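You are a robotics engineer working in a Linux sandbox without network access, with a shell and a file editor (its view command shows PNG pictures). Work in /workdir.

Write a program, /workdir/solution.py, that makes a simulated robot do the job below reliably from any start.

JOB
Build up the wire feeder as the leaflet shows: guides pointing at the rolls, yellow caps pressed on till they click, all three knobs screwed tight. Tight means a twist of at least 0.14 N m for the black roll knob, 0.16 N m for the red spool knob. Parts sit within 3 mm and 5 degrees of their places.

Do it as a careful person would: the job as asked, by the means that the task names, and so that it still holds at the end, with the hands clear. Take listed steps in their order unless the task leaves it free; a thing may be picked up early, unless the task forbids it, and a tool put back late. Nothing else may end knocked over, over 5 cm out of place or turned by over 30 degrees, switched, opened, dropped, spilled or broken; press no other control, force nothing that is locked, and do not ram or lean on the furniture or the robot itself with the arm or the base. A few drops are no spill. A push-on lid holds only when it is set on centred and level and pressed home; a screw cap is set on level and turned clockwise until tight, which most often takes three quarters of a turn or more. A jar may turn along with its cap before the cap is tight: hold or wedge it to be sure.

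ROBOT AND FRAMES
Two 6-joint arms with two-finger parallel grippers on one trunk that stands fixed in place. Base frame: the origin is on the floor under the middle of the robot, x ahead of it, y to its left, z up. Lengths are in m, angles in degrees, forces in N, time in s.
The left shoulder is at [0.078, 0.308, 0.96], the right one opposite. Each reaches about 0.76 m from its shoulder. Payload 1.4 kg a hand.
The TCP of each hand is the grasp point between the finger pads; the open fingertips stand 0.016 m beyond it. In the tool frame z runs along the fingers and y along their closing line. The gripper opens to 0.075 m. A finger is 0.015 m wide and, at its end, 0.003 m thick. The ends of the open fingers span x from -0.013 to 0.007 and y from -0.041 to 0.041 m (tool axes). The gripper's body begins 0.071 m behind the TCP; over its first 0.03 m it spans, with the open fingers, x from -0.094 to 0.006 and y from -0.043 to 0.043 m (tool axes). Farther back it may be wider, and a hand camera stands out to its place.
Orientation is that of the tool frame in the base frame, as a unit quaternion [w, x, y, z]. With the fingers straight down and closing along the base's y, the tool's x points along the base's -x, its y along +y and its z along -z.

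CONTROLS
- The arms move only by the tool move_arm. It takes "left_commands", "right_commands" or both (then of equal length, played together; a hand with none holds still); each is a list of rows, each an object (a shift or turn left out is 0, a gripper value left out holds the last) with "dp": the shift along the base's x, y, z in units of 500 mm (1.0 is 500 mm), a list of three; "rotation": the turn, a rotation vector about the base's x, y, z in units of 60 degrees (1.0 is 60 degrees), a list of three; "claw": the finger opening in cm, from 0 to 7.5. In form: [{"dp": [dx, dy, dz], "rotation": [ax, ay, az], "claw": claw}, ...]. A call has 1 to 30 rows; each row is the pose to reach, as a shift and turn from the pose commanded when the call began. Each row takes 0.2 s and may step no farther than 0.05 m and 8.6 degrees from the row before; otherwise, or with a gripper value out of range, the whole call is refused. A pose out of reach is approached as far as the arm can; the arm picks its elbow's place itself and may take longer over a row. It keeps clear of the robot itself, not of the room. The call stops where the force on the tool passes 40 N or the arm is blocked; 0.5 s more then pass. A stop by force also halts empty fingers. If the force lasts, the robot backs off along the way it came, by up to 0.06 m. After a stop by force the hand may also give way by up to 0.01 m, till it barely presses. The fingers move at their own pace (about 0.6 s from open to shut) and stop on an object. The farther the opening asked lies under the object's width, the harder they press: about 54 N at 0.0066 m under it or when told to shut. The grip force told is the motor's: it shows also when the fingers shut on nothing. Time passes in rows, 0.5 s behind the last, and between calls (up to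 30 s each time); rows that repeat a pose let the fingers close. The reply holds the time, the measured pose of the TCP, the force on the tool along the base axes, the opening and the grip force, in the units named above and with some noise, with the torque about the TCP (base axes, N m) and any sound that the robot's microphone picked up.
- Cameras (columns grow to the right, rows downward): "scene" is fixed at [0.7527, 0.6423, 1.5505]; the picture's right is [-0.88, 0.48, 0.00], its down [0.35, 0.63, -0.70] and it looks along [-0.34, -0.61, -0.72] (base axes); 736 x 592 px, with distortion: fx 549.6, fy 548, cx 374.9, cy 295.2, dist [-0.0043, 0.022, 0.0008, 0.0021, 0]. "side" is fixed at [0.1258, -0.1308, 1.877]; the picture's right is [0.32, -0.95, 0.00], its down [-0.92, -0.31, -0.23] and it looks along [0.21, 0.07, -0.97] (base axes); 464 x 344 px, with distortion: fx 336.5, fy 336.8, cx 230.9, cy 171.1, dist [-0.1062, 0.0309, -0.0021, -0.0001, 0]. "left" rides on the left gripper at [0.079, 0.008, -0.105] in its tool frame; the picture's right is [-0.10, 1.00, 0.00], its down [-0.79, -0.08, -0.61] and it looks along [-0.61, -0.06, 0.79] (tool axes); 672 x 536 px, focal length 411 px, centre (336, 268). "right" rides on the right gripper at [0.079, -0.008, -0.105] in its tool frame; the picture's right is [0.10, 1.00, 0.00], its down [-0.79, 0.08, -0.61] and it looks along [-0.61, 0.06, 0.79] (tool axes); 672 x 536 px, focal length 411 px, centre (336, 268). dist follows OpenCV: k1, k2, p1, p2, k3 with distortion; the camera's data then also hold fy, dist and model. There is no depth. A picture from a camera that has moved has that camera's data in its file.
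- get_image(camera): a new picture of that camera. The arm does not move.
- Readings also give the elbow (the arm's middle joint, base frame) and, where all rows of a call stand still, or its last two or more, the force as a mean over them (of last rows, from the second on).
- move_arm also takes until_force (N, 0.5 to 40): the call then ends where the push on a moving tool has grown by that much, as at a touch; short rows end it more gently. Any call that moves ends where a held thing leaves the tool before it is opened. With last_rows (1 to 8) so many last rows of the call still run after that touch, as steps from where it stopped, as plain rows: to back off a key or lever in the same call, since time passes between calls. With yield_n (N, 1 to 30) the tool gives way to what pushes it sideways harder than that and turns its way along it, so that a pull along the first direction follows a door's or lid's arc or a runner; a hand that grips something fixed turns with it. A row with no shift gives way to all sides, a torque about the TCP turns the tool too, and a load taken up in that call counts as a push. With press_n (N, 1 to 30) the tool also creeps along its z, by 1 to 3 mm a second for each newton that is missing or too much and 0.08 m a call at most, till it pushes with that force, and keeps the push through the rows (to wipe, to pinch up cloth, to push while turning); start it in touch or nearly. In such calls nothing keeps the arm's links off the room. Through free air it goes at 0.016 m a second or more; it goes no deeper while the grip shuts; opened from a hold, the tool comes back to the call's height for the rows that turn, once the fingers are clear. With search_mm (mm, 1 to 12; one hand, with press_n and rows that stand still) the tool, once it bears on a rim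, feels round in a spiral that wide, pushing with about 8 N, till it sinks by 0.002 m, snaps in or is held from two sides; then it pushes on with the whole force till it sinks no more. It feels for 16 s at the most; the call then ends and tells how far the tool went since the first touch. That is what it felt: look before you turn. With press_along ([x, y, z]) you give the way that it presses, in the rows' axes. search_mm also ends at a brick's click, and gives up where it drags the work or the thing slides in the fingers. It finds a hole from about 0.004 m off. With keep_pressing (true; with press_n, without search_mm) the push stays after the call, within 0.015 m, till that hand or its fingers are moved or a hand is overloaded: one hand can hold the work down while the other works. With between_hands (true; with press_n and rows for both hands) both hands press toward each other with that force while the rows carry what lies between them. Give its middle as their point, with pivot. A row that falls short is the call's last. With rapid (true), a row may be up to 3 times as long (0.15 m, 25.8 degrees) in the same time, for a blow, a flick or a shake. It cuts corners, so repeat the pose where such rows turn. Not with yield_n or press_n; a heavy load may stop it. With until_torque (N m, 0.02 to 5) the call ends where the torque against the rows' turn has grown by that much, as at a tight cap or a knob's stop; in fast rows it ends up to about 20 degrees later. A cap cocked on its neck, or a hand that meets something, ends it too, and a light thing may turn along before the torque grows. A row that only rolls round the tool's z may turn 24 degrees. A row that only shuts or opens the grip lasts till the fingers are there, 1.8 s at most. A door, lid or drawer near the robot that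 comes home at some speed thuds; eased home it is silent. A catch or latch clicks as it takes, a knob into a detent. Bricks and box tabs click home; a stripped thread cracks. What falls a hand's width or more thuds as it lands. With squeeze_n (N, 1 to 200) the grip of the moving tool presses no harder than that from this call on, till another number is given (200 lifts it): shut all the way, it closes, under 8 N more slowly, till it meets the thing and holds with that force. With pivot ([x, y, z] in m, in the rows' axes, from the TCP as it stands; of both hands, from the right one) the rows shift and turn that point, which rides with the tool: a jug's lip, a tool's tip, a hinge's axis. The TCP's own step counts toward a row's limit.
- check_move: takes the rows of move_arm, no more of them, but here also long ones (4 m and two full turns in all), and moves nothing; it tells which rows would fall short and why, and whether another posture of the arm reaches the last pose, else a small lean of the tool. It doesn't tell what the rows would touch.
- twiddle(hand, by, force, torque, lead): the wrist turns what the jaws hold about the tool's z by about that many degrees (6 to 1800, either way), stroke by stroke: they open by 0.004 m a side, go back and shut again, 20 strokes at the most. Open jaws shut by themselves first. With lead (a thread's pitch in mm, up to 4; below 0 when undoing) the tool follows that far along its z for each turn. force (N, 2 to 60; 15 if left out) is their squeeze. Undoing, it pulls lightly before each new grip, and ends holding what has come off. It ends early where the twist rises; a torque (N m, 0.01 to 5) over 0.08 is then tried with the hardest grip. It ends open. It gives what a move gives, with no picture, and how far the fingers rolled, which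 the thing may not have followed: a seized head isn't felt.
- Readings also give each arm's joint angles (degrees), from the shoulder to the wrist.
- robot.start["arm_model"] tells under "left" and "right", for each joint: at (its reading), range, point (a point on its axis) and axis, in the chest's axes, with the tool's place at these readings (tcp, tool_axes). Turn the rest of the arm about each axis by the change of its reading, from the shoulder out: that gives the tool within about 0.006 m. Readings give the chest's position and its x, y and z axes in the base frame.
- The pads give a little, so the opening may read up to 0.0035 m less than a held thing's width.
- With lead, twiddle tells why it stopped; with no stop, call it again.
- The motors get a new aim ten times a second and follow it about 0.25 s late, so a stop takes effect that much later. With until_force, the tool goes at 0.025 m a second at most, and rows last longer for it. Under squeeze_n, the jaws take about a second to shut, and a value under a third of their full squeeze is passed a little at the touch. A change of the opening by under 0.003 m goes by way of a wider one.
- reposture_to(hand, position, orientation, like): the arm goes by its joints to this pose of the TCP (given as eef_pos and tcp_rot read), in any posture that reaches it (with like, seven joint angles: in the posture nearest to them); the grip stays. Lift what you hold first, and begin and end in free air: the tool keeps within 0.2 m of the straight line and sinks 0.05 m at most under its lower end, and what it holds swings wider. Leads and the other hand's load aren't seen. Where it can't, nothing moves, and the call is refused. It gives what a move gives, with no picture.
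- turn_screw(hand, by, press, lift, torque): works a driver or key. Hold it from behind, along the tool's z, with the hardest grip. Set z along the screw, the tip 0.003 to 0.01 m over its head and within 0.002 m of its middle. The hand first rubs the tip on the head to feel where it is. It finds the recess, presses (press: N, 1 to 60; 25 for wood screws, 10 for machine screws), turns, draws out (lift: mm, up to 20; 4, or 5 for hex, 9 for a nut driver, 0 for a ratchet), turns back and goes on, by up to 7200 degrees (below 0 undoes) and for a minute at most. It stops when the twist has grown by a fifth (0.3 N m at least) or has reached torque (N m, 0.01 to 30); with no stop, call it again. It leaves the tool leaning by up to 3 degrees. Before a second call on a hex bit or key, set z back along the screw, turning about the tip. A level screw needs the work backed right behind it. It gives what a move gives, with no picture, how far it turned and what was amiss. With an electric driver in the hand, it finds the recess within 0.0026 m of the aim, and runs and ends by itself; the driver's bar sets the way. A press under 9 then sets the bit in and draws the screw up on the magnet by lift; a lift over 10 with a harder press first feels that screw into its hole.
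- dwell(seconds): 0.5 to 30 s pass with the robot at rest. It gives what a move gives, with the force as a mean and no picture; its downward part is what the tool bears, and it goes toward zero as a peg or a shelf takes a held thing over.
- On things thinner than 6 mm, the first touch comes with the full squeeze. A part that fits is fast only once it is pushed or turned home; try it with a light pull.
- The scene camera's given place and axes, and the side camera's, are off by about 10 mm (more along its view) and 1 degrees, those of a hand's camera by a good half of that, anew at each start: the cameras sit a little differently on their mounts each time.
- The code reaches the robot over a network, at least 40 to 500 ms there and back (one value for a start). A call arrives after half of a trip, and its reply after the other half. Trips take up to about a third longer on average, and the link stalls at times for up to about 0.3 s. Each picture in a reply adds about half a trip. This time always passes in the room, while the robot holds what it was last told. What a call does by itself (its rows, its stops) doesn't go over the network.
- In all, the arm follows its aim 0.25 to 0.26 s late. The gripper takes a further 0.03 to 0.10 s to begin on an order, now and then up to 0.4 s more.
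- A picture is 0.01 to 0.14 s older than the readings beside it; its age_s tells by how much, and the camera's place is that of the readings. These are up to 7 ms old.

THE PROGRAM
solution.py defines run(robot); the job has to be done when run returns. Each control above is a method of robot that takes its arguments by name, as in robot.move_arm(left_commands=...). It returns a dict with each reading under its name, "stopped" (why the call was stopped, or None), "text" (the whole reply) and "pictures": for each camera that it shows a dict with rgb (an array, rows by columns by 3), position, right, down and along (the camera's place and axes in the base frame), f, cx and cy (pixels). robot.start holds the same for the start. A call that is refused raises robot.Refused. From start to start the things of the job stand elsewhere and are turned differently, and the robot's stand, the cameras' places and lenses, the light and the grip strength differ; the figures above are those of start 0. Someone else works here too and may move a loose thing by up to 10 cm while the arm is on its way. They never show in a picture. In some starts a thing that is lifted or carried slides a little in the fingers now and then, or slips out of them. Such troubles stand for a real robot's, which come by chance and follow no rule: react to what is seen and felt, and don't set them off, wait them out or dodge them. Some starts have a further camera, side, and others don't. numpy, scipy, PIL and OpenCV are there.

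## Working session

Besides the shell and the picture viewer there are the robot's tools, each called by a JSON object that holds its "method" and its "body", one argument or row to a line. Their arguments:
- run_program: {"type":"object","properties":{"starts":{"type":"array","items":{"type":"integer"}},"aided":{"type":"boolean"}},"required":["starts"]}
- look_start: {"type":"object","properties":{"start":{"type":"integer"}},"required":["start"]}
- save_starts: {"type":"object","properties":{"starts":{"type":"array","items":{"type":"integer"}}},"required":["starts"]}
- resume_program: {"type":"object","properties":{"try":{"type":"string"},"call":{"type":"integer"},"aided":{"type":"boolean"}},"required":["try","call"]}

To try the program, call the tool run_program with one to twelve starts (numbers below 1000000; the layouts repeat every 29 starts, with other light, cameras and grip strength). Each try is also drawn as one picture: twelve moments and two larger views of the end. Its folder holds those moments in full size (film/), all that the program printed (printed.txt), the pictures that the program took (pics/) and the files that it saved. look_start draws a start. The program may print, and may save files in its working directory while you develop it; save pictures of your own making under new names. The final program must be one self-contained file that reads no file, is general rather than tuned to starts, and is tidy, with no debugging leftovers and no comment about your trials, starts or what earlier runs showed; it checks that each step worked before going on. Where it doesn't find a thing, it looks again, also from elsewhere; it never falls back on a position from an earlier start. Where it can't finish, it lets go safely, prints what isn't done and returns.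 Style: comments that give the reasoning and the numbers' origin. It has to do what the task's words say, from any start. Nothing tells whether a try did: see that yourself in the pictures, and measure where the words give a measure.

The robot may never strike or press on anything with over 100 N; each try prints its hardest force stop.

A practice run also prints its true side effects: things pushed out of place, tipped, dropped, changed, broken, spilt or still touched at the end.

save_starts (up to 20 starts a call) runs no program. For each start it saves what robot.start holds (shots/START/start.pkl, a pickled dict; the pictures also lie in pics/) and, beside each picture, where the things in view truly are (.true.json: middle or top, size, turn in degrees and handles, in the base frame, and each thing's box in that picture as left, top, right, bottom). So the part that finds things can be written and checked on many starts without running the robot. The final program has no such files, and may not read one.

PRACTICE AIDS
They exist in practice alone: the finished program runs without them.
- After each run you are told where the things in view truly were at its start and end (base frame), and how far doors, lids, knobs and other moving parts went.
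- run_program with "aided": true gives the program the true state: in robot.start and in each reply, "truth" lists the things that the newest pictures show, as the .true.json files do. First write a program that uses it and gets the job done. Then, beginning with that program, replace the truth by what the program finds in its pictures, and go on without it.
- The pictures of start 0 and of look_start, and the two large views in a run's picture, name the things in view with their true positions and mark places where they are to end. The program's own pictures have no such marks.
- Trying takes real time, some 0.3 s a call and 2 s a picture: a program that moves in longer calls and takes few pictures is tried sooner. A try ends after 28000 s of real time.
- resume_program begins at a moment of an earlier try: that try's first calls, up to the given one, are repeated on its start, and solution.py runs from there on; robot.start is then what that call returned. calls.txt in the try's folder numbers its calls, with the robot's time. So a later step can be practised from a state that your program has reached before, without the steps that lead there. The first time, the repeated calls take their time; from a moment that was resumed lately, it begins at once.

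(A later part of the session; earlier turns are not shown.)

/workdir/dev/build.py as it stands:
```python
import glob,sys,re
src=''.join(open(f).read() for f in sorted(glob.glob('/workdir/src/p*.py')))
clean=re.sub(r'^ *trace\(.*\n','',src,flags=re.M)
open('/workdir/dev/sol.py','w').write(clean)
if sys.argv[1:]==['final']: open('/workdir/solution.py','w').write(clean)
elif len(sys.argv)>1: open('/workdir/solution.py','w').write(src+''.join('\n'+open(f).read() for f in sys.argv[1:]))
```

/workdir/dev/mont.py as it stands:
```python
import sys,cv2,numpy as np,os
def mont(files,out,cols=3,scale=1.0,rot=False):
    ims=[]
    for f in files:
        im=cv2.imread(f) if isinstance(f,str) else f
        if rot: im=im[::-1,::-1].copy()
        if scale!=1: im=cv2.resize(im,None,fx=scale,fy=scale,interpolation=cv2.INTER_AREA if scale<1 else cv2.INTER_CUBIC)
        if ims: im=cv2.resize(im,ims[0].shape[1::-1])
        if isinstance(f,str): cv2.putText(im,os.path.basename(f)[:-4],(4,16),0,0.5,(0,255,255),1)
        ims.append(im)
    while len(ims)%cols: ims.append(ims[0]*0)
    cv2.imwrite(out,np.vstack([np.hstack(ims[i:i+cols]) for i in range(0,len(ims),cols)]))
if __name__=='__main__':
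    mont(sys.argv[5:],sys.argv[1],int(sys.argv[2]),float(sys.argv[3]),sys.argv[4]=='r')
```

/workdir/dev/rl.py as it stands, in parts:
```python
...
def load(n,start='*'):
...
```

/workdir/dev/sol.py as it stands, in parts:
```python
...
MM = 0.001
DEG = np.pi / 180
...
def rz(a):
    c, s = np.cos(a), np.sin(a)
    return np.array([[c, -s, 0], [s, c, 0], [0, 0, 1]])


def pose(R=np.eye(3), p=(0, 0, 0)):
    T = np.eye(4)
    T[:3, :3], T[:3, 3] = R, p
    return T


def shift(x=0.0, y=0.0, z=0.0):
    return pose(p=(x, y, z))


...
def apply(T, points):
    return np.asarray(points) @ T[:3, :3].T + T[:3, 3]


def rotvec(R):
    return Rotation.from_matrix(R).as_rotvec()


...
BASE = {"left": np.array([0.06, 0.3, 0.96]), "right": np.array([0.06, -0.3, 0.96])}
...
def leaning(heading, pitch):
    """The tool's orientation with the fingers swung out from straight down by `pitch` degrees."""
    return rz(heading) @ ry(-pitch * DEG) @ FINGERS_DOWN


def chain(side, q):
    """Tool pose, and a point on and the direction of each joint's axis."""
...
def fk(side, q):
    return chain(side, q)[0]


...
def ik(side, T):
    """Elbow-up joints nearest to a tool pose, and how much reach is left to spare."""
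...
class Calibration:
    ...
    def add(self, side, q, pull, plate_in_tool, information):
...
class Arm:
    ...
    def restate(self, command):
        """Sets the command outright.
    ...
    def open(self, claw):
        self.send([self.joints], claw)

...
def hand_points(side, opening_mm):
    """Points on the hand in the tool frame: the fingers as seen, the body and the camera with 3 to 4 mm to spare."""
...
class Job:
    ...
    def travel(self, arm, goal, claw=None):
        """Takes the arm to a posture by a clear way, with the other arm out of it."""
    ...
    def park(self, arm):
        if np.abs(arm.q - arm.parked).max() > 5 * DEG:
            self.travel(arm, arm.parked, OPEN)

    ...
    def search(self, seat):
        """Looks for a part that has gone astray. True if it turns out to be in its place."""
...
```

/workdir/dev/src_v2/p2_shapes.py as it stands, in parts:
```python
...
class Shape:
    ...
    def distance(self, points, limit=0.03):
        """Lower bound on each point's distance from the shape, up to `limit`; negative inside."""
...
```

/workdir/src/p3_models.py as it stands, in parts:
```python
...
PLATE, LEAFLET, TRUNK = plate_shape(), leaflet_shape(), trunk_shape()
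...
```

```bash
cd /workdir; cat dev/pics.py dev/calls.py dev/dist.py dev/rl.py; grep -n -v -E " (peck|settle|slide|over|held|align|rim|shut|close|on seat|turned|tighten|shake|tracked) " runs/019_start10/out.txt | cut -c1-200 | head -80
```

```text
from rl import *
from mont import mont
import sys
n=int(sys.argv[1]);ims=[]
K={k.name:k for k in KINDS};load=lru_cache(None)(load)
for a in sys.argv[2:]:
    if ':' in a: st,a=a.split(':')
    k=int(a);L,P=load(n,st);e=P[k];p=getpic(e)
    im=draw(p,[(K[x['part']].shape,inv(p.T)@x['P']) for x in e['notes'] if x['tag']=='seen'],z=1,gamma=.85);cv2.putText(im,f'{st}:{k}',(4,26),0,.9,(0,255,255),2);ims.append(im)
mont(ims,'/workdir/v/p.png',min(3,len(ims)),0.75 if len(ims)>2 else 1)
from rl import *
import sys
n,st,a,b=map(int,sys.argv[1:5])
L,P=load(n,st);pt=0
for i,e in enumerate(L):
    if 'o' in e and a<=e['n']<=b:
        o=e['o'];kw=e['kw'];side=kw.get('hand') or kw.get('camera') or ('left' if 'left_commands' in kw else 'right')
        if e['kind']=='get_image': print(e['n'],'pic',e['file'].split('/')[-1]);continue
        rows=kw.get(side+'_commands',[]);nx=L[i+1] if i+1<len(L) else {}
        print(e['n'],e['kind'][:4],side[0],len(rows),{k:v for k,v in kw.items() if 'commands' not in k and k not in('hand','position','orientation')} or '',f"t{o['t']:.1f}",'claw',rows and round(rows[0]['claw']*10,1),'w',round(o[side+'_gripper_width']*1e3,1),'g',o[side+'_gripper_force'],'F',o[side+'_wrist_force'],'tz',o[side+'_torque'][2],*(['tool',(nx['tool'][:3,3]*1e3).round(1),'lead',((nx['cmd']-nx['q'])/DEG).round(1)] if nx.get('tag')=='sent' else []),*(['q',(nx['q']/DEG).round(0)] if len(sys.argv)>5 and 'q' in nx else []),(o['stopped'] or '')[:70])
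import pickle,sys,glob,re,numpy as np
for d in sorted(glob.glob(f'/workdir/runs/{int(sys.argv[1]):03d}_start*')):
    L=pickle.load(open(d+'/log.pkl','rb'));mv=[(int(m[1]),m[2]) for l in open(d+'/out.txt') if (m:=re.match(r'\d+s c(\d+) p\d+ move (.*?) (left|right)',l))]
    last={};k=-2
    for e in L:
        if e['kind'] in('start','get_image'):
            k+=1
            for t in e['o'].get('truth') or []:
                if 'centre' not in t: continue
                key=t.get('id') or t['name'];c=np.array(t['centre'])
                olds=last.setdefault(t['name'],[]);n=2 if any(x in t['name'] for x in('gear','roll','arm','cap')) else 1
                o=min(olds,key=lambda o:np.linalg.norm(o[0]-c),default=None)
                if o is None or (len(olds)<n and np.linalg.norm(o[0]-c)>.11): olds.append([c,t['tilt'],e['n'],k]);continue
                if np.linalg.norm(o[0]-c)>.0019 or abs(o[1]-t['tilt'])>3:
                    act={m[1] for i,m in enumerate(mv) if m[0]<=e['n'] and (i+1==len(mv) or mv[i+1][0]>o[2])}
                    if t['name'] not in act and np.linalg.norm(o[0]-c)<.03 : print(d[-11:],f'p{o[3]}-{k} c{o[2]}-{e["n"]}',t['name'],o[0],((c-o[0])*1e3).round(),'tilt',o[1],t['tilt'],'during',list(act)[:3])
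                o[:]=[c,t['tilt'],e['n'],k]
import pickle,glob,cv2,numpy as np,os
from sol import *
np.set_printoptions(precision=2,suppress=True,linewidth=220)
U=np.array([1e3]*3+[1/DEG]*3)
def rdir(n,start='*'): return glob.glob(f'/workdir/runs/{int(n):03d}_start{start}')[0]
def load(n,start='*'):
    d=rdir(n,start);L=pickle.load(open(d+'/log.pkl','rb'))
    fs=sorted([f for f in glob.glob(d+'/pics/*.png') if not f.split('/')[-1].startswith('000_')],key=lambda f:int(f.split('/')[-1].split('_')[0]))
    P=[]
    for i,e in enumerate(L):
        if e['kind']=='get_image':
            e['file']=fs[len(P)];P.append(e);e['i']=i
            if L[i+1].get('tag')=='look': e.update({k:v for k,v in L[i+1].items() if k not in('kind','tag')})
            e['notes']=[]
            for x in L[i+2:]:
                if x['kind']!='note':break
                e['notes'].append(x)
    return L,P
def getpic(e):
    d=dict(list(e['o']['pictures'].values())[0]);d['rgb']=cv2.imread(e['file'])[:,:,::-1];p=Picture(d);p.T0=p.T
    if 'T' in e: p.T=e['T'];p.in_front=[(finger_shape(e['opening']),inv(e['mount']))]
    return p
def draw(pic,items,box=None,z=2,gamma=0.75):
    x0,y0,x1,y1=box or (0,0,pic.rgb.shape[1],pic.rgb.shape[0])
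    im=cv2.warpAffine((255*(pic.rgb[:,:,::-1]/255.)**gamma).astype(np.uint8),np.array([[z,0,-x0*z],[0,z,-y0*z]],float),(int((x1-x0)*z),int((y1-y0)*z)),flags=cv2.INTER_CUBIC)
    for sh,T in items:
        for p in (edge_points(pic,sh,T)[1]-[x0,y0])*z: cv2.circle(im,tuple(np.round(p).astype(int).tolist()),1 if z>2.5 else 0,(255,0,255),-1)
    return im
def crop(pic,sh,T,size=300,pad=6,items=None,text=None):
    uv=pic.pixels(apply(T,np.vstack([s[2] for s in sh.solids])));c=(uv.max(0)+uv.min(0))/2;r=np.ptp(uv,axis=0).max()/2+pad
    im=cv2.resize(draw(pic,[(sh,T)] if items is None else items,(c[0]-r,c[1]-r,c[0]+r,c[1]+r),size/(2*r)),(size,size))
    if text: cv2.putText(im,text,(3,14),0,.45,(0,255,255),1)
    return im
1:0s c0 p-1 fingers left 0.95
2:7s c4 p-1 fingers right 0.93
3:14s c9 p0 plate 0.89 [0.4 0.3 0.8] leaflet 0.99 209
4:58s c34 p6 calibrated left 6 [423.9 354.1 781.1 -44.6]
5:150s c85 p18 calibrated right 6 [423.1 351.4 778.1 -45.4]
6:204s c109 p24 stock 14 ('grey drive gear', -1) ('black roll knob', -1)
7:204s c109 p24 move white inlet guide right 3.26 A 54 14.00 [218.2 326.5 751.6] [388.4 177.1 736.0]
8:215s c111 p24 !! move_arm  None OOR
21:259s c135 p26 move white inlet guide left 0.24 H 0 14.00 [388.2 179.1 754.0] [399.0 359.9 778.1]
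40:318s c162 p30 done white inlet guide ([0.401, 0.36, 0.798], -44.0, 0)
41:318s c162 p30 move green middle guide left 0.33 H 5 14.00 [170.2 543.9 752.6] [453.7 304.4 778.1]
43:326s c166 p31 move green middle guide left 0.60 H 5 14.00 [177.3 512.0 752.5] [453.7 304.4 778.1]
57:366s c186 p34 done green middle guide ([0.455, 0.307, 0.798], 133.0, 0)
58:366s c186 p34 move brass outlet guide left 0.47 H 10 14.00 [473.3 137.4 753.0] [508.4 248.8 778.1]
74:404s c207 p38 done brass outlet guide ([0.508, 0.253, 0.798], -46.0, 0)
75:404s c207 p38 move brass pinion left 3.35 H 35 20.00 [653.8 207.9 746.5] [429.9 281.0 778.1]
90:446s c227 p42 done brass pinion ([0.432, 0.283, 0.792], 45.0, 0)
91:446s c227 p42 move grey drive gear left 0.44 H 5 22.00 [214.5 460.3 748.7] [417.4 319.1 778.1]
106:497s c252 p46 done grey drive gear ([0.418, 0.321, 0.792], 43.0, 0)
107:grey drive gear: the part is not found within reach
108:531s c269 p50 move grey drive gear left 1.36 N  0.00 [492.8 467.2 756.7] [453.6 464.2 756.7]
111:545s c273 p51 move grey drive gear left 0.87 H 10 22.00 [497.3 473.8 746.0] [467.9 267.8 778.1]
128:588s c295 p55 done grey drive gear ([0.47, 0.27, 0.792], 137.0, 0)
129:588s c295 p55 move steel feed roll left 0.96 H 0 30.00 [259.6 588.8 742.9] [417.4 319.1 786.1]
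141:631s c314 p58 done steel feed roll ([0.418, 0.321, 0.796], -51.0, 0)
142:631s c314 p58 move steel feed roll left 6.42 A 50 30.00 [720.0 252.0 741.6] [470.8 129.2 736.1]
152:682s c336 p60 move steel feed roll left 1.15 H 10 30.00 [476.6 127.3 742.7] [467.9 267.8 786.1]
165:726s c357 p63 done steel feed roll ([0.469, 0.27, 0.796], -169.0, 0)
174:740s c366 p65 move black roll knob left 3.52 A 50 26.00 [679.2 136.9 750.4] [416.6 154.3 736.1]
180:786s c384 p67 move black roll knob left 0.20 H 0 26.00 [421.8 153.6 747.8] [417.4 319.1 798.1]
195:825s c402 p70 pressed [-0.1 0.0 8.3 0.9 -0.7 -0.3] F [1.3 0.4 8.8] tz 0.02 lead [0.1 2.5 1.4 -1.6 -0.1 0.0] true z28 y27 t0
196:828s c403 p70 first turn [-0.2 0.2 7.8 -0.2 -1.1 -58.8] F [4.7 0.5 0.4] tz 0.08 lead [-0.4 -1.3 1.1 -1.0 0.3 -2.1] true z28 y-31 t0
199:834s c407 p71 turning left 29 10
230:1096s c521 p73 done black roll knob ([0.419, 0.321, 0.813], 27.0, 0)
231:black roll knob: the part is not found within reach
232:black roll knob: the part is not found within reach
233:black roll knob: the part is not found within reach
234:black roll knob: the part is not found within reach
235:black roll knob: the part is not found within reach
236:1586s c783 p132 move black roll knob left 5.52 A -60 26.00 [-113.9 612.4 748.5] [123.3 583.7 741.5]
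238:black roll knob: the part is not found within reach
239:1615s c795 p135 move black roll knob left 4.82 A -15 26.00 [98.7 463.2 749.2] [65.9 544.8 736.1]
240:1629s c797 p135 !! move_arm  None OOR
241:1634s c800 p135 !! move_arm  None OOR
242:1634s c801 p135 !! refused reposture_to it found no way there; nothing moved
243:black roll knob: the arm was stopped on its way
244:1634s c801 p135 move black roll knob left 5.05 A -10 26.00 [98.7 463.2 749.2] [73.4 519.6 736.1]
245:1634s c802 p135 !! refused reposture_to it found no way there; nothing moved
246:1644s c803 p135 !! move_arm  None OOR
247:1644s c804 p135 !! refused reposture_to it found no way there; nothing moved
248:1644s c805 p135 !! refused reposture_to it found no way there; nothing moved
249:1645s c806 p135 !! move_arm  None OOR
250:1645s c807 p135 !! refused reposture_to it found no way there; nothing moved
251:black roll knob: the arm was stopped on its way
252:1645s c808 p135 !! refused reposture_to it found no way there; nothing moved
253:Not done: black roll knob, red pressure arm, red pressure arm, yellow pivot cap, yellow pivot cap, blue wire spool, red spool knob
254:fitted 9 real 1686 cpu 215
```

```bash
cd /workdir/dev; python dist.py 19 2>&1 | cut -c1-220 | head -60
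```

```text
(no output)
```

```bash
cd /workdir/dev; python calls.py 19 10 783 808 q | cut -c1-260; cat ../src/p1_geometry.py | sed -n 1,152p
```

```text
783 pic 846_left.png
784 repo l 0 {'like': [-72.5, -0.4, 0.0, 96.8, 80.0, 90.0, 0.0]} t1593.5 claw [] w 75.1 g 0.0 F [1.3, 0.5, -1.4] tz 0.0 
785 move l 21  t1598.5 claw 42.0 w 41.9 g 0.1 F [0.6, 0.7, 1.7] tz 0.03 tool [-119.3  603.7  792.8] lead [ 0.6  1.1  0.6 -0.7 -1.2 -1.4] q [126.  27.  27. -56. -28. -82.] 
786 repo l 0 {'like': [-126.1, 26.7, 0.0, 117.2, 34.1, 62.4, -81.8]} t1599.5 claw [] w 41.9 g 0.0 F [0.5, 1.4, 1.8] tz 0.06 q [126.  27.  27. -56. -28. -82.] 
787 pic 850_left.png
788 repo l 0 {'like': [-126.1, 26.7, 0.0, 117.3, 34.0, 62.4, -81.9]} t1603.6 claw [] w 41.9 g 0.0 F [0.1, 0.4, 3.1] tz 0.03 
789 move l 16  t1607.6 claw 75.0 w 75.1 g 0.0 F [0.6, -4.7, 0.6] tz -0.04 tool [-101.4  628.   841.8] lead [-0.6  1.4 -1.   0.9  1.   0.9] q [101.  45.  -7. -19.  19. -52.] 
790 repo l 0 {'like': [-101.4, 44.7, 0.0, 83.0, 71.3, 108.8, -51.6]} t1608.5 claw [] w 75.1 g 0.1 F [0.3, -5.9, 0.5] tz -0.02 q [101.  45.  -7. -19.  19. -51.] 
791 pic 855_left.png
792 repo l 0 {'like': [-101.3, 44.8, 0.0, 82.9, 71.4, 108.9, -51.5]} t1610.1 claw [] w 75.1 g 0.1 F [0.1, -4.5, 1.0] tz 0.04 
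793 move l 16  t1614.0 claw 75.0 w 75.1 g 0.1 F [5.3, -4.8, 0.5] tz 0.06 tool [-162.4  604.5  834. ] lead [ 0.5  1.3 -0.9  0.8 -1.  -1. ] q [127.  44. -11. -13. -18. -86.] 
794 repo l 0 {'like': [-127.0, 44.2, 0.0, 78.5, 76.6, 72.0, -85.6]} t1614.9 claw [] w 75.1 g 0.2 F [4.3, -4.4, 0.1] tz 0.02 q [127.  44. -12. -13. -18. -86.] 
795 pic 859_left.png
796 repo l 0 {'like': [-127.0, 44.2, 0.0, 78.5, 76.7, 71.9, -85.6]} t1625.7 claw [] w 75.1 g 0.0 F [3.7, -3.1, 0.2] tz 0.05 
797 move l 19  t1629.3 claw 42.0 w 41.9 g 0.1 F [0.2, 3.5, -0.3] tz -0.05 
798 repo l 0 {'like': [-62.2, 9.9, 0.0, 129.9, 56.1, 95.6, -42.5]} t1630.2 claw [] w 41.9 g 0.0 F [0.0, -1.0, 0.5] tz -0.04 tool [ 94.8 486.7 847.6] lead [-0.1 -0.  -0.   0.4 -0.1 -0.1] q [ 62.  10.  40. -34.   6. -42.] 
799 repo l 0 {'like': [-62.3, 9.9, 0.0, 129.9, 55.7, 95.7, -42.4]} t1631.2 claw [] w 41.9 g 0.1 F [-0.2, 0.1, 0.9] tz 0.02 
800 move l 12  t1633.5 claw 42.0 w 41.9 g 0.0 F [1.2, 3.3, -0.9] tz -0.04 
803 move l 12  t1643.5 claw 42.0 w 41.9 g 0.0 F [-0.1, 2.0, -0.4] tz -0.05 
806 move l 12  t1644.8 claw 42.0 w 41.9 g 0.1 F [-0.2, 2.6, -1.0] tz -0.04 
import contextlib
import itertools
from collections import namedtuple
from functools import cached_property, lru_cache

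import cv2
import numpy as np
from scipy.spatial.transform import Rotation

MM = 0.001
DEG = np.pi / 180
SIDES = ("left", "right")


# ---------------------------------------------------------------- rigid motions

def rx(a):
    c, s = np.cos(a), np.sin(a)
    return np.array([[1, 0, 0], [0, c, -s], [0, s, c]])


def ry(a):
    c, s = np.cos(a), np.sin(a)
    return np.array([[c, 0, s], [0, 1, 0], [-s, 0, c]])


def rz(a):
    c, s = np.cos(a), np.sin(a)
    return np.array([[c, -s, 0], [s, c, 0], [0, 0, 1]])


def pose(R=np.eye(3), p=(0, 0, 0)):
    T = np.eye(4)
    T[:3, :3], T[:3, 3] = R, p
    return T


def shift(x=0.0, y=0.0, z=0.0):
    return pose(p=(x, y, z))


def spin(a):
    return pose(rz(a))


def inv(T):
    return pose(T[:3, :3].T, -T[:3, :3].T @ T[:3, 3])


def apply(T, points):
    return np.asarray(points) @ T[:3, :3].T + T[:3, 3]


def rotvec(R):
    return Rotation.from_matrix(R).as_rotvec()


def twist(x):
    """Pose from six numbers: a shift and a rotation vector."""
    return pose(cv2.Rodrigues(np.array(x[3:], float))[0], x[:3])


def untwist(T):
    return np.r_[T[:3, 3], rotvec(T[:3, :3])]


def adjoint(T):
    """Carries a small twist from frame T into T's parent frame."""
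    R = T[:3, :3]
    return np.block([[R, np.cross(T[:3, 3], R.T).T], [np.zeros((3, 3)), R]])


def norm(v):
    return np.linalg.norm(v, axis=-1)


def unit(v):
    return v / np.maximum(norm(v), 1e-12)[..., None]


def wrap(a, period=2 * np.pi):
    return (a + period / 2) % period - period / 2


def yaw_of(T):
    return np.arctan2(T[1, 0], T[0, 0])


def tilt_of(T):
    return np.arccos(np.clip(T[2, 2], -1, 1))


# ------------------------------------------------------------------- kinematics
# Lengths and axes are those of robot.start["arm_model"], whose third joint is
# locked. Joints here: swing, shoulder, elbow, wrist pitch, wrist yaw, roll.
# The limits are the model's ranges less 2 degrees. The elbow is also kept 6 degrees
# short of straight, and from bringing the hand too near the arm's own base.

BASE = {"left": np.array([0.06, 0.3, 0.96]), "right": np.array([0.06, -0.3, 0.96])}
LINKS = np.array([[0.02, 0, 0], [0, 0, 0.264], [0.245, 0, 0.06],
                  [0, 0, -0.074], [0, 0, 0], [-0.044, 0, -0.1663]])
AXES = (2, 1, 1, 1, 0, 2)
LOWER = np.array([-140, -88, -70, -178, -88, -118]) * DEG
UPPER = np.array([140, 118, 60, -2, 88, 118]) * DEG
FINGERS_DOWN = np.diag([-1.0, 1, -1])


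def leaning(heading, pitch):
    """The tool's orientation with the fingers swung out from straight down by `pitch` degrees."""
    return rz(heading) @ ry(-pitch * DEG) @ FINGERS_DOWN


def chain(side, q):
    """Tool pose, and a point on and the direction of each joint's axis."""
    R, p, points, axes = np.eye(3), BASE[side], [], []
    for angle, axis, link in zip(q, AXES, LINKS):
        points.append(p)
        axes.append(R[:, axis])
        R = R @ (rx, ry, rz)[axis](angle)
        p = p + R @ link
    return pose(R @ FINGERS_DOWN, p), np.array(points), np.array(axes)


def fk(side, q):
    return chain(side, q)[0]


def jacobian(side, q):
    T, points, axes = chain(side, q)
    return np.vstack([np.cross(axes, T[:3, 3] - points).T, axes.T])


def limited(q):
    """The posture within the limits. Shoulder and wrist make up for an elbow that is held back."""
    return np.clip(q + max(0, LOWER[2] - q[2]) * np.array([0, -0.5, 1, -0.5, 0, 0]), LOWER - DEG, UPPER + DEG)


def ik(side, T):
    """Elbow-up joints nearest to a tool pose, and how much reach is left to spare."""
    R = T[:3, :3] @ FINGERS_DOWN
    wrist = T[:3, 3] - R @ LINKS[5] - BASE[side]
    swing = np.arctan2(wrist[1], wrist[0])
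    M = rz(-swing) @ R
    pitch = np.arctan2(M[0, 2], M[2, 2])
    x, _, z = rz(-swing) @ wrist - ry(pitch) @ LINKS[3] - LINKS[0]
    d, a, b = np.hypot(x, z), norm(LINKS[1]), norm(LINKS[2])
    spare, d = a + b - d, np.clip(d, 0.05, a + b - 1e-6)
    shoulder = np.arctan2(x, z) - np.arccos((a * a + d * d - b * b) / (2 * a * d))
    elbow = (np.pi - np.arccos((a * a + b * b - d * d) / (2 * a * b))
             - np.arctan2(LINKS[2, 0], LINKS[2, 2]))
    return np.array([swing, shoulder, elbow, pitch - shoulder - elbow,
                     np.arcsin(-M[1, 2]), np.arctan2(M[1, 0], M[1, 1])]), spare
```

```bash
cd /workdir/dev; python pics.py 19 10:25 132 133 134 135 0; ls ../runs/019_start10 ../runs/019_start10/film
```

```text
../runs/019_start10:
calls.txt
film
film.png
log.pkl
out.txt
pics
printed.txt
solution.py

../runs/019_start10/film:
00_0s.png
01_46s.png
02_99s.png
03_144s.png
04_242s.png
05_376s.png
06_581s.png
07_766s.png
08_948s.png
09_1111s.png
10_1372s.png
11_1650s.png
```

View /workdir/v/p.png

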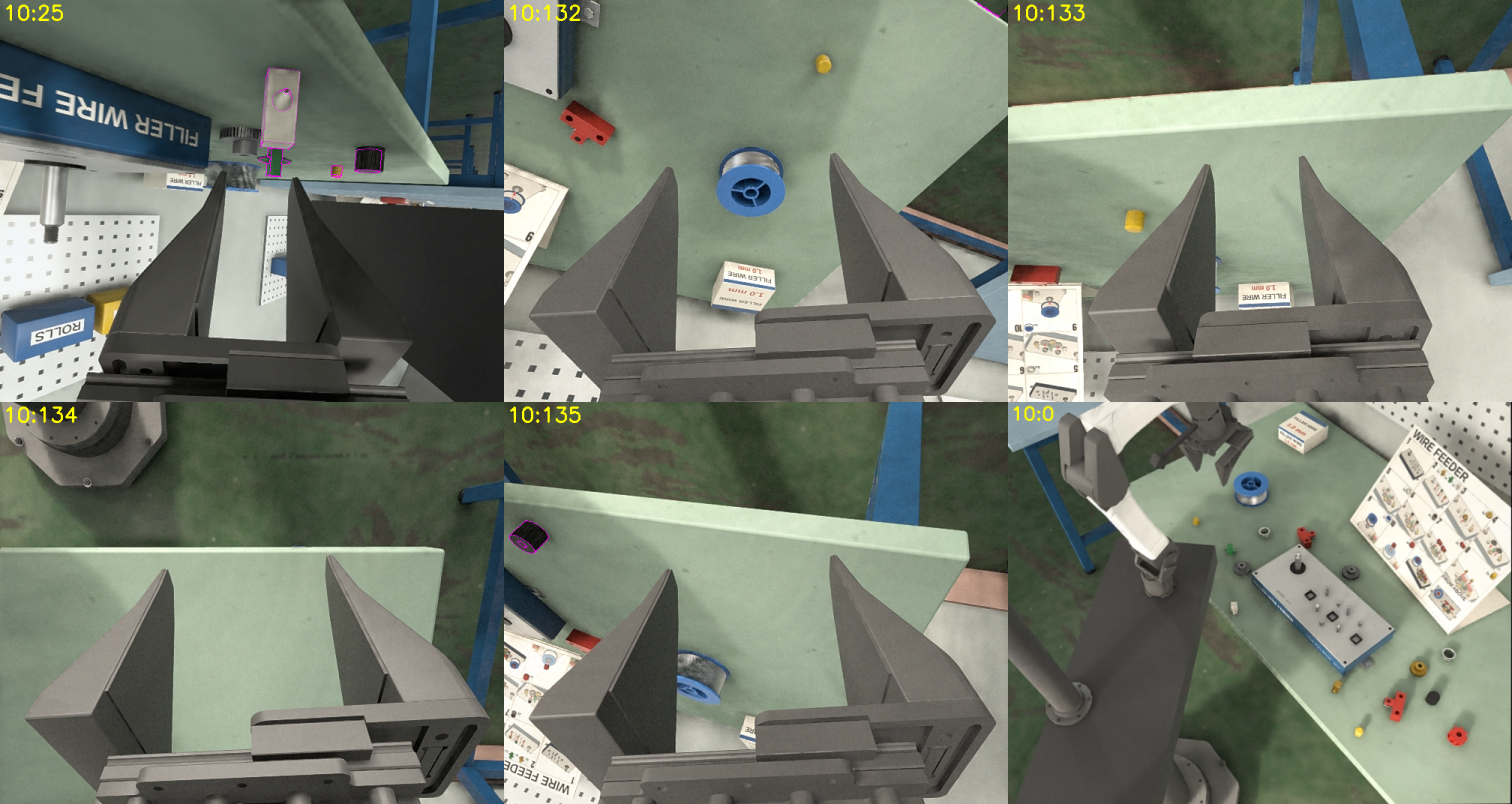

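```bash
cd /workdir/dev; python - <<'E'
from rl import *
L,P=load(19,10)
for e in L:
    if 'n' in e and e['n'] in (797,800,801,803):
        print(e['n'],e['kind'],e.get('refused') or e['o']['text'][:700]);
        if 'left_commands' in e['kw']: print([np.round(r['dp'],3).tolist() for r in e['kw']['left_commands']][-3:])
        else: print(e['kw'])
        print()
for t in L[0]['o']['truth']:
    print(t['name'],t.get('centre'))
E
```

```text
797 move_arm t: 1629.3
left_eef_pos: [0.1004, 0.4751, 0.8532]
left_tcp_rot: [-0.122, -0.163, 0.976, -0.079]
left_wrist_force: [0.2, 3.5, -0.3]
left_torque: [-0.06, 0.01, -0.05]
left_gripper_width: 0.0419
left_gripper_force: 0.1
left_joint angles: [-62.2, 9.9, 0.0, 129.9, 56.1, 95.6, -42.5]
left_elbow: [0.09, 0.3579, 1.22]
left hand out of reach, approached as far as the arm can: row 13 (row 13: the arm would meet the robot's body; short by 0.004 m and 1.0 degrees)
right_eef_pos: [0.1645, -0.4527, 1.0511]
right_tcp_rot: [0.074, 0.456, 0.886, -0.04]
right_wrist_force: [1.8, -0.9, 0.4]
right_torque: [-0.05, 0.0, -0.04]
right_gripper_width: 0.0749
right_gripper_force: 0.0
right_joint angles: [-55.3, -15.5, 0
[[0.506, -0.268, 0.038], [0.506, -0.271, 0.038], [0.507, -0.273, 0.037]]

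800 move_arm t: 1633.5
left_eef_pos: [0.1042, 0.4601, 0.8507]
left_tcp_rot: [-0.137, -0.149, 0.978, -0.053]
left_wrist_force: [1.2, 3.3, -0.9]
left_torque: [-0.1, 0.02, -0.04]
left_gripper_width: 0.0419
left_gripper_force: 0.0
left_joint angles: [-57.3, 7.0, 0.0, 134.1, 54.0, 97.6, -38.9]
left_elbow: [0.0879, 0.3439, 1.2219]
left hand out of reach, approached as far as the arm can: row 8 (row 8: the arm would meet the robot's body; short by 0.004 m and 1.0 degrees)
right_eef_pos: [0.1645, -0.4525, 1.051]
right_tcp_rot: [0.074, 0.456, 0.886, -0.04]
right_wrist_force: [0.8, -1.3, 0.3]
right_torque: [-0.1, 0.0, -0.03]
right_gripper_width: 0.0749
right_gripper_force: 0.0
right_joint angles: [-55.3, -15.5, 0.
[[0.01, -0.038, -0.004], [0.01, -0.039, -0.004], [0.01, -0.04, -0.004]]

801 reposture_to it found no way there; nothing moved
{'hand': 'left', 'position': [0.10414559233407744, 0.4600735561414912, 0.8508187715390783], 'orientation': [np.float64(-0.13630827485496777), np.float64(-0.14938516368335233), np.float64(0.9778733754560767), np.float64(-0.053551738081031086)], 'like': [-57.3, 7.0, 0.0, 134.1, 54.0, 97.6, -38.9]}

803 move_arm t: 1643.5
left_eef_pos: [0.1044, 0.4597, 0.8507]
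left_tcp_rot: [-0.137, -0.148, 0.978, -0.053]
left_wrist_force: [-0.1, 2.0, -0.4]
left_torque: [-0.07, -0.04, -0.05]
left_gripper_width: 0.0419
left_gripper_force: 0.0
left_joint angles: [-57.1, 7.0, 0.0, 134.2, 53.9, 97.7, -38.8]
left_elbow: [0.0879, 0.3439, 1.2219]
left hand out of reach, approached as far as the arm can: row 1 (row 1: the arm would meet the robot's body; short by 0.008 m and 2.0 degrees)
right_eef_pos: [0.1644, -0.4523, 1.051]
right_tcp_rot: [0.074, 0.456, 0.886, -0.04]
right_wrist_force: [0.4, -0.7, -0.1]
right_torque: [-0.04, -0.02, -0.02]
right_gripper_width: 0.0749
right_gripper_force: 0.0
right_joint angles: [-55.4, -1
[[-0.001, -0.024, -0.107], [-0.0, -0.025, -0.109], [-0.0, -0.025, -0.111]]

white inlet guide [0.22, 0.324, 0.756]
green middle guide [0.18, 0.51, 0.756]
brass outlet guide [0.476, 0.144, 0.756]
brass pinion [0.655, 0.213, 0.75]
grey drive gear [0.218, 0.458, 0.75]
steel feed roll [0.261, 0.588, 0.746]
red pressure arm [0.381, 0.578, 0.752]
grey drive gear [0.498, 0.475, 0.75]
steel feed roll [0.724, 0.256, 0.746]
red pressure arm [0.595, 0.115, 0.752]
blue wire spool [0.205, 0.737, 0.762]
black roll knob [0.098, 0.462, 0.751]
yellow pivot cap [0.066, 0.609, 0.748]
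black roll knob [0.681, 0.141, 0.751]
yellow pivot cap [0.525, 0.049, 0.748]
red spool knob [0.726, 0.062, 0.75]
```

```bash
cd /workdir/dev; python - <<'E'
from rl import *
L,P=load(19,10)
import json
print(json.dumps(L[0]['o']['arm_model']['left'])[:1500])
for q in ([62.2,9.9,39.9,-33.9,5.6,-42.5],[57.3,7,44.1,-36,7.6,-38.9]):
    T=fk('left',np.array(q)*DEG);hp=hand_points('left',42);p=apply(T,hp);d=TRUNK.distance(p);i=np.argsort(d)[:3];print(d[i]/MM,hp[i]/MM,p[i]/MM)
    print(chain('left',np.array(q)*DEG)[1]/MM)
# all OOR body events in all runs
import re
for d in sorted(glob.glob('/workdir/runs/01[5-9]*')):
    try: L=pickle.load(open(d+'/log.pkl','rb'))
    except Exception: continue
    for e in L:
        if 'o' in e and 'out of reach' in e['o'].get('text',''):
            m=re.search(r'(\w+) hand out of reach.*?\((.*)',e['o']['text']);print(d[-11:],e['n'],m[1],m[2][:90],e['o'][m[1]+'_eef_pos'])
E
cat e5.py | head -40; sed -n 1,107p ../src/p2_shapes.py | grep -n "def "
```

```text
{"at": [-17.82, -4.72, 0.0, 104.99, 79.56, 90.34, -19.1], "range": [[-148.0, 173.0], [-88.0, 118.0], [0.0, 0.0], [2.0, 175.0], [-88.0, 88.0], [2.0, 178.0], [-118.0, 118.0]], "point": [[0.06, 0.3, -0.0409], [0.079, 0.3061, 0.0], [0.079, 0.3061, 0.0], [0.0583, 0.2994, 0.2631], [0.298, 0.3765, 0.2785], [0.3358, 0.3887, 0.2046], [0.2983, 0.3768, 0.1692]], "axis": [[0.0, 0.0, -1.0], [-0.3061, 0.952, 0.0], [0.0, 0.0, 0.0], [-0.3061, 0.952, 0.0], [-0.3061, 0.952, 0.0], [0.952, 0.3061, 0.0031], [-0.0011, -0.0065, 1.0]], "slides": [false, false, false, false, false, false, false], "tcp": [0.2544, 0.3787, 0.0382], "tool_axes": [[-0.9998, 0.0223, -0.001], [0.0223, 0.9997, 0.0065], [0.0011, 0.0065, -1.0]]}
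[30. 30. 30.] [[  6.5 -21.   16.4]
 [  6.5 -21.   13.4]
 [  6.5 -21.   10.4]] [[ 97.93 449.93 841.46]
 [ 98.57 450.52 844.33]
 [ 99.21 451.1  847.2 ]]
[[  60.    300.    960.  ]
 [  69.33  317.69  960.  ]
 [  90.5   357.84 1220.07]
 [ 185.62  538.27 1071.67]
 [ 176.17  520.33 1000.5 ]
 [ 176.17  520.33 1000.5 ]]
[22.15 23.03 24.41] [[  6.5  -47.98 -62.  ]
 [  6.5  -45.29 -54.  ]
 [  6.5  -42.61 -46.  ]] [[128.33 421.65 915.15]
 [125.5  423.03 907.32]
 [122.67 424.41 899.49]]
[[  60.    300.    960.  ]
 [  70.8   316.83  960.  ]
 [  88.19  343.9  1222.03]
 [ 196.53  512.67 1069.04]
 [ 186.11  496.44  997.6 ]
 [ 186.11  496.44  997.6 ]]
017_start10 67 left row 13: the arm would meet the robot's body; short by 0.002 m and 5.0 degrees) [0.2124, 0.3227, 0.8051]
017_start10 71 left row 2: the arm would meet the robot's body; short by 0.004 m and 0.0 degrees) [0.2158, 0.3232, 0.8084]
017_start10 79 left row 11: the arm would meet the robot's body; short by 0.004 m and 1.0 degrees) [0.2349, 0.332, 0.8151]
017_start10 83 left row 7: the arm would meet the robot's body; short by 0.004 m and 0.0 degrees) [0.2413, 0.3325, 0.8392]
017_start10 111 left row 3: the arm would meet the robot's body; short by 0.005 m and 0.0 degrees) [0.2193, 0.3249, 0.8074]
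017_start10 288 left row 1: the arm is stretched; short by 0.012 m and 1.0 degrees) [0.7422, 0.2687, 0.8704]
017_start10 299 left row 3: the arm can't take that pose from this posture; short by 0.017 m and 4.0 degrees) [0.6248, 0.2666, 0.7413]
017_start20 573 left row 1: the arm is stretched; short by 0.019 m and 2.0 degrees) [0.6785, 0.2666, 0.7933]
019_start10 111 right row 27: the arm would meet the robot's body; short by 0.005 m and 1.0 degrees) [0.2278, 0.3237, 0.8182]
019_start10 797 left row 13: the arm would meet the robot's body; short by 0.004 m and 1.0 degrees) [0.1004, 0.4751, 0.8532]
019_start10 800 left row 8: the arm would meet the robot's body; short by 0.004 m and 1.0 degrees) [0.1042, 0.4601, 0.8507]
019_start10 803 left row 1: the arm would meet the robot's body; short by 0.008 m and 2.0 degrees) [0.1044, 0.4597, 0.8507]
019_start10 806 left row 1: the arm would meet the robot's body; short by 0.008 m and 2.0 degrees) [0.1044, 0.4597, 0.8507]
def out(*a): print(*map(_f,a),file=G['out'],flush=True)
def row(T,T0): return dict(dp=((T-T0)[:3,3]/.5).tolist(),rotation=(rotvec(T[:3,:3]@T0[:3,:3].T)/(60*DEG)).tolist())
def rep(arm,q,like=True):
    T=fk(arm.side,q);x,y,z,w=Rotation.from_matrix(T[:3,:3]).as_quat();arm.command=q
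    try: arm.read(arm.robot.reposture_to(hand=arm.side,position=T[:3,3].tolist(),orientation=[w,x,y,z],**(dict(like=arm.reply[arm.side+'_joint angles']) if like else {})))
    except arm.robot.Refused: pass
def work(self):
    kn=[t for t in self.robot.start['truth'] if t['name']=='red spool knob'][0]['centre'];arm,R_=self.arms
    for a in self.arms: a.rest();self.park(a)
    if abs(kn[0]-.726)<.003 or abs(kn[0]-.471)<.003:   # body probes
        self.travel(arm,np.array([0,20,20,-40,0,0])*DEG);arm.rest();T0=fk('left',arm.command)
        for head,pitch,z in[(0,0,.78),(0,0,.82),(0,20,.78),(60,0,.78),(100,0,.78),(100,0,.84),(100,0,.9),(0,0,.95)]:
            lo,hi=.1,.35
            for _ in range(7):
                x=(lo+hi)/2;o=self.robot.check_move(left_commands=[row(pose(leaning(head*DEG,pitch),(xx,.3,z)),T0) for xx in(.36,x)]);bad='body' in o['text'] or 'short' in o['text'] and 'no row' not in o['text'].lower()
                if bad: lo=x;t=o['text']
                else: hi=x;g=o['text']
            T=pose(leaning(head*DEG,pitch),(hi,.3,z));P=apply(T,hand_points('left',75));P=P[(P[:,2]<.9)&(P[:,2]>.82)]
            out(head,pitch,z,'x',hi*1e3,'minx',P[P[:,0].argmin()]*1e3 if len(P) else 0,ik('left',T)[0]/DEG,t[-150:])
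        out(g[-200:]);return
    A=np.array([50,45,-35,-40,10,20])*DEG;B=A-np.array([5,6,-6,6,6,6])*DEG
    def probe():
        r=[]
        for b in(B,2*A-B):
            arm.follow(np.linspace(arm.q,b,5)[1:]);arm.follow([b+(A-b)*s for s in eased(5)],dwell=2);r.append(arm.q)
        T,T0=fk('left',np.mean(r,0)),fk('left',A);R=rz(-A[0]);return np.r_[R@(T-T0)[:3,3],R@rotvec(T[:3,:3]@T0[:3,:3].T)]*U
    arm.follow(np.linspace(arm.q,A,12));rep(arm,A);out('base',probe())
    mode=0 if abs(kn[0]-.684)<.003 else 1
    for q3 in(-50,-58,-62,-65,-68,-71,-74):
        S=np.array([50,45+(-35-q3)*.5,q3,-40+(-35-q3)*.5,10,20])*DEG;rep(arm,A)
        arm.follow([A+(S-A)*s for s in eased(9)],dwell=1);l0=(arm.command-arm.q)/DEG
        for k in range(6):
            if mode: rep(arm,arm.command)
            else: arm.follow([S+np.array([0,1.,0,-1,1,3])*DEG*s*(-1)**k for s in(0,.5,1)],dwell=1)
        l1=(arm.command-arm.q)/DEG;arm.follow(np.linspace(arm.q,A,9));out(mode,q3,ik('left',fk('left',S))[1]*1e3,l0,l1,probe())
Job.work=work
5:def ring(r, z, x=0, y=0, n=32):
12:def rect(x0, x1, y0, y1, z):
16:def toothed(n, root, tip, root_half, tip_half, z):
25:    def __init__(self, spacing=1.0):
28:    def _edge(self, a, b, normal1, normal2, sharp, owner, spacing=None):
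34:    def solid(self, low, high, edges=True, creases=True, foot=True):
49:    def cylinder(self, r, z0, z1, x=0, y=0, n=32, **how):
52:    def box(self, x0, x1, y0, y1, z0, z1, **how):
55:    def nose(self, r0, r1, x0, x1, z):
60:    def line(self, points, normal=(0, 0, 1), spacing=None):
66:    def loop(self, points, **how):
69:    def done(self):
77:    def hides(self, eye, points, grow, owner=-1):
93:    def visible(self, eye):
100:    def distance(self, points, limit=0.03):
```

```bash
cd /workdir/dev; cat ../runs/018_start10/out.txt | cut -c1-330; python - <<'E'
from rl import *
L,P=load(18,10)
seen=set()
for e in L:
    if e['kind']=='check_move':
        import re
        k=re.sub(r'[-\d.]+','#',e['o']['text'])
        if k not in seen: seen.add(k);print(e['o'].keys());print(e['o']['text'][:600]);print()
E
```

```text
0 0 0.78 x 199.61 minx [96.1 297.0 892.4] [0.0 3.1 64.4 -67.5 -0.0 0.0] 4 m and 0.0 degrees; no clear posture reaches the last pose from here; it does with the tool turned by [-11.0, 11.0, 0.0] degrees about the base axes)
0 0 0.82 x 225.00 minx [215.0 253.0 887.0] [0.0 -0.6 54.9 -54.2 -0.0 0.0] 04 m and 0.0 degrees; no clear posture reaches the last pose from here; it does with the tool turned by [-15.0, 0.0, 0.0] degrees about the base axes)
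0 20 0.78 x 297.27 minx [151.5 297.7 856.6] [0.0 5.5 61.5 -86.9 -0.0 0.0]  m and 0.0 degrees; no clear posture reaches the last pose from here; it does with the tool turned by [-10.0, 11.0, -4.0] degrees about the base axes)
60 0 0.78 x 217.19 minx [146.9 224.0 892.4] [12.0 3.0 64.5 -67.5 -0.0 48.0] 06 m and 0.0 degrees; no clear posture reaches the last pose from here; it does with the tool turned by [-13.0, 7.0, 0.0] degrees about the base axes)
100 0 0.78 x 240.62 minx [175.6 281.9 850.0] [14.1 2.0 65.5 -67.6 -0.0 85.9] 04 m and 0.0 degrees; no clear posture reaches the last pose from here; it does with the tool turned by [-12.0, 9.0, 0.0] degrees about the base axes)
100 0 0.84 x 217.19 minx [157.5 282.9 894.0] [16.2 -17.6 62.7 -45.2 -0.0 83.8] 03 m and 0.0 degrees; no clear posture reaches the last pose from here; it does with the tool turned by [-12.0, 9.0, 0.0] degrees about the base axes)
100 0 0.90 x 193.75 minx [152.2 313.3 898.6] [19.0 -30.6 55.1 -24.5 -0.0 81.0] 04 m and 0.0 degrees; no clear posture reaches the last pose from here; it does with the tool turned by [-12.0, 9.0, 0.0] degrees about the base axes)
0 0 0.95 x 160.55 minx 0 [0.0 -28.9 42.9 -13.9 -0.0 0.0] 04 m and 0.0 degrees; no clear posture reaches the last pose from here; it does with the tool turned by [-15.0, 0.0, 0.0] degrees about the base axes)
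every row is in reach
fitted 0 real 28 cpu 1
dict_keys(['stopped', 'text', 'every row is in reach', 'pictures'])
every row is in reach

dict_keys(['stopped', 'text', 'left hand would fall short', 'pictures'])
left hand would fall short: row 2 (row 2: the arm would meet the robot's body; short by 0.04 m and 0.0 degrees; no clear posture reaches the last pose from here)

dict_keys(['stopped', 'text', 'left hand would fall short', 'pictures'])
left hand would fall short: row 2 (row 2: the arm would meet the robot's body; short by 0.008 m and 0.0 degrees; no clear posture reaches the last pose from here; it does with the tool turned by [-11.0, 11.0, 0.0] degrees about the base axes)
```

```bash
cd /workdir/dev; cat > e6.py <<'E'
def row(T,T0): return dict(dp=((T-T0)[:3,3]/.5).tolist(),rotation=(rotvec(T[:3,:3]@T0[:3,:3].T)/(60*DEG)).tolist())
def work(self):
    kn=[t for t in self.robot.start['truth'] if t['name']=='red spool knob'][0]['centre'];arm,R_=self.arms
    for a in self.arms: a.restate(a.q);self.park(a)
    rg=np.random.default_rng(int(abs(kn[0]*1e4+self.robot.start['left_eef_pos'][0]*1e5)));res=[]
    for sw in (-20,20,60,100):
        self.travel(arm,np.array([sw,20,10,-30,0,0])*DEG,0.042);T0=fk('left',arm.command)
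        n=0
        while n<250:
            b=(sw+rg.uniform(-22,22))*DEG;r=rg.uniform(.12,.36);p=np.r_[BASE['left'][:2]+r*np.array([np.cos(b),np.sin(b)]),rg.choice([.755,rg.uniform(.755,.86),rg.uniform(.755,.98)])]
            T=pose(leaning(b+rg.uniform(-115,115)*DEG,rg.uniform(-50,35)),p);q,sp=ik('left',T)
            if (q<LOWER).any() or (q>UPPER+np.array([0,0,20,0,0,0])*DEG).any(): continue
            d=TRUNK.distance(apply(T,hand_points('left',42)),0.1).min()
            if d<0.001 or d>0.07: continue
            O=shift(*rz(q[0])@(.1,0,0))@T
            o=self.robot.check_move(left_commands=[row(O,T0),row(T,T0)]);res.append((T,q,d,o['text']));n+=1
    _pickle.dump(res,open('res.pkl','wb'))
Job.work=work
E
python build.py harness.py e6.py; sed -n 100,107p ../src/p2_shapes.py
```

```text
    def distance(self, points, limit=0.03):
        """Lower bound on each point's distance from the shape, up to `limit`; negative inside."""
        result = np.full(len(points), limit)
        for normals, offsets, corners in self.solids:
            near = ((points > corners.min(0) - limit) & (points < corners.max(0) + limit)).all(1)
            if near.any():
                result[near] = np.minimum(result[near], (points[near] @ normals.T - offsets).max(1))
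        return result
```

{"method": "run_program", "body": {
  "starts": [10,0],
  "aided": true
}}

```text
start 10: the program ran to its end; ended at 243 s after 1020 calls; force stops 0; side effects: none; picture: runs/020_start10/film.png
truly, at the start (base frame, m): white inlet guide middle [0.22, 0.324, 0.756], turned -84.0 degrees; green middle guide middle [0.18, 0.51, 0.756], turned -179.0 degrees; brass outlet guide middle [0.476, 0.144, 0.756], turned -124.0 degrees; brass pinion middle [0.655, 0.213, 0.75], turned 53.0 degrees; grey drive gear middle [0.218, 0.458, 0.75], turned 77.0 degrees; steel feed roll middle [0.261, 0.588, 0.746], turned 25.0 degrees; red pressure arm middle [0.381, 0.578, 0.752], turned 114.0 degrees; grey drive gear middle [0.498, 0.475, 0.75], turned -153.0 degrees; steel feed roll middle [0.724, 0.256, 0.746], turned -122.0 degrees; red pressure arm middle [0.595, 0.115, 0.752], turned -103.0 degrees; blue wire spool middle [0.205, 0.737, 0.762], turned -155.0 degrees; black roll knob middle [0.098, 0.462, 0.751], turned 17.0 degrees; yellow pivot cap middle [0.066, 0.609, 0.748], turned -132.0 degrees; black roll knob middle [0.681, 0.141, 0.751], turned 29.0 degrees; yellow pivot cap middle [0.525, 0.049, 0.748], turned -86.0 degrees; red spool knob middle [0.726, 0.062, 0.75], turned -115.0 degrees
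truly, at the end (base frame, m): white inlet guide middle [0.22, 0.324, 0.756], turned -84.0 degrees; green middle guide middle [0.18, 0.51, 0.756], turned -179.0 degrees; brass outlet guide middle [0.476, 0.144, 0.756], turned -124.0 degrees; brass pinion middle [0.655, 0.213, 0.75], turned 53.0 degrees; grey drive gear middle [0.218, 0.458, 0.75], turned 77.0 degrees; steel feed roll middle [0.261, 0.588, 0.746], turned 25.0 degrees; red pressure arm middle [0.381, 0.578, 0.752], turned 114.0 degrees; grey drive gear middle [0.498, 0.475, 0.75], turned -153.0 degrees; steel feed roll middle [0.724, 0.256, 0.746], turned -122.0 degrees; red pressure arm middle [0.595, 0.115, 0.752], turned -103.0 degrees; blue wire spool middle [0.205, 0.737, 0.762], turned -155.0 degrees; black roll knob middle [0.098, 0.462, 0.751], turned 17.0 degrees; yellow pivot cap middle [0.066, 0.609, 0.748], turned -132.0 degrees; black roll knob middle [0.681, 0.141, 0.751], turned 29.0 degrees; yellow pivot cap middle [0.525, 0.049, 0.748], turned -86.0 degrees; red spool knob middle [0.726, 0.062, 0.75], turned -115.0 degrees
fitted 0 real 291 cpu 3

start 0: the program ran to its end; ended at 211 s after 1020 calls; force stops 0; side effects: none; picture: runs/020_start0/film.png
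truly, at the start (base frame, m): white inlet guide middle [0.387, 0.125, 0.756], turned 122.0 degrees; green middle guide middle [0.524, 0.243, 0.756], turned -80.0 degrees; brass outlet guide middle [0.357, -0.275, 0.756], turned 112.0 degrees; brass pinion middle [0.393, -0.484, 0.75], turned 37.0 degrees; grey drive gear middle [0.361, 0.033, 0.75], turned -81.0 degrees; steel feed roll middle [0.366, 0.279, 0.746], turned 143.0 degrees; red pressure arm middle [0.584, 0.207, 0.752], turned -70.0 degrees; grey drive gear middle [0.367, -0.137, 0.75], turned -148.0 degrees; steel feed roll middle [0.51, -0.349, 0.746], turned 107.0 degrees; red pressure arm middle [0.623, -0.396, 0.752], turned 53.0 degrees; blue wire spool middle [0.705, 0.309, 0.762], turned -89.0 degrees; black roll knob middle [0.467, 0.391, 0.751], turned -84.0 degrees; yellow pivot cap middle [0.436, 0.313, 0.748], turned -141.0 degrees; black roll knob middle [0.519, -0.56, 0.751], turned -34.0 degrees; yellow pivot cap middle [0.401, -0.419, 0.748], turned -5.0 degrees; red spool knob middle [0.471, -0.446, 0.75], turned 103.0 degrees
truly, at the end (base frame, m): white inlet guide middle [0.387, 0.125, 0.756], turned 122.0 degrees; green middle guide middle [0.524, 0.243, 0.756], turned -80.0 degrees; brass outlet guide middle [0.357, -0.275, 0.756], turned 112.0 degrees; brass pinion middle [0.393, -0.484, 0.75], turned 37.0 degrees; grey drive gear middle [0.361, 0.033, 0.75], turned -81.0 degrees; steel feed roll middle [0.366, 0.279, 0.746], turned 143.0 degrees; red pressure arm middle [0.584, 0.207, 0.752], turned -70.0 degrees; grey drive gear middle [0.367, -0.137, 0.75], turned -148.0 degrees; steel feed roll middle [0.51, -0.349, 0.746], turned 107.0 degrees; red pressure arm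 middle [0.623, -0.396, 0.752], turned 53.0 degrees; blue wire spool middle [0.705, 0.309, 0.762], turned -89.0 degrees; black roll knob middle [0.467, 0.391, 0.751], turned -84.0 degrees; yellow pivot cap middle [0.436, 0.313, 0.748], turned -141.0 degrees; black roll knob middle [0.519, -0.56, 0.751], turned -34.0 degrees; yellow pivot cap middle [0.401, -0.419, 0.748], turned -5.0 degrees; red spool knob middle [0.471, -0.446, 0.75], turned 103.0 degrees
fitted 0 real 265 cpu 3
```

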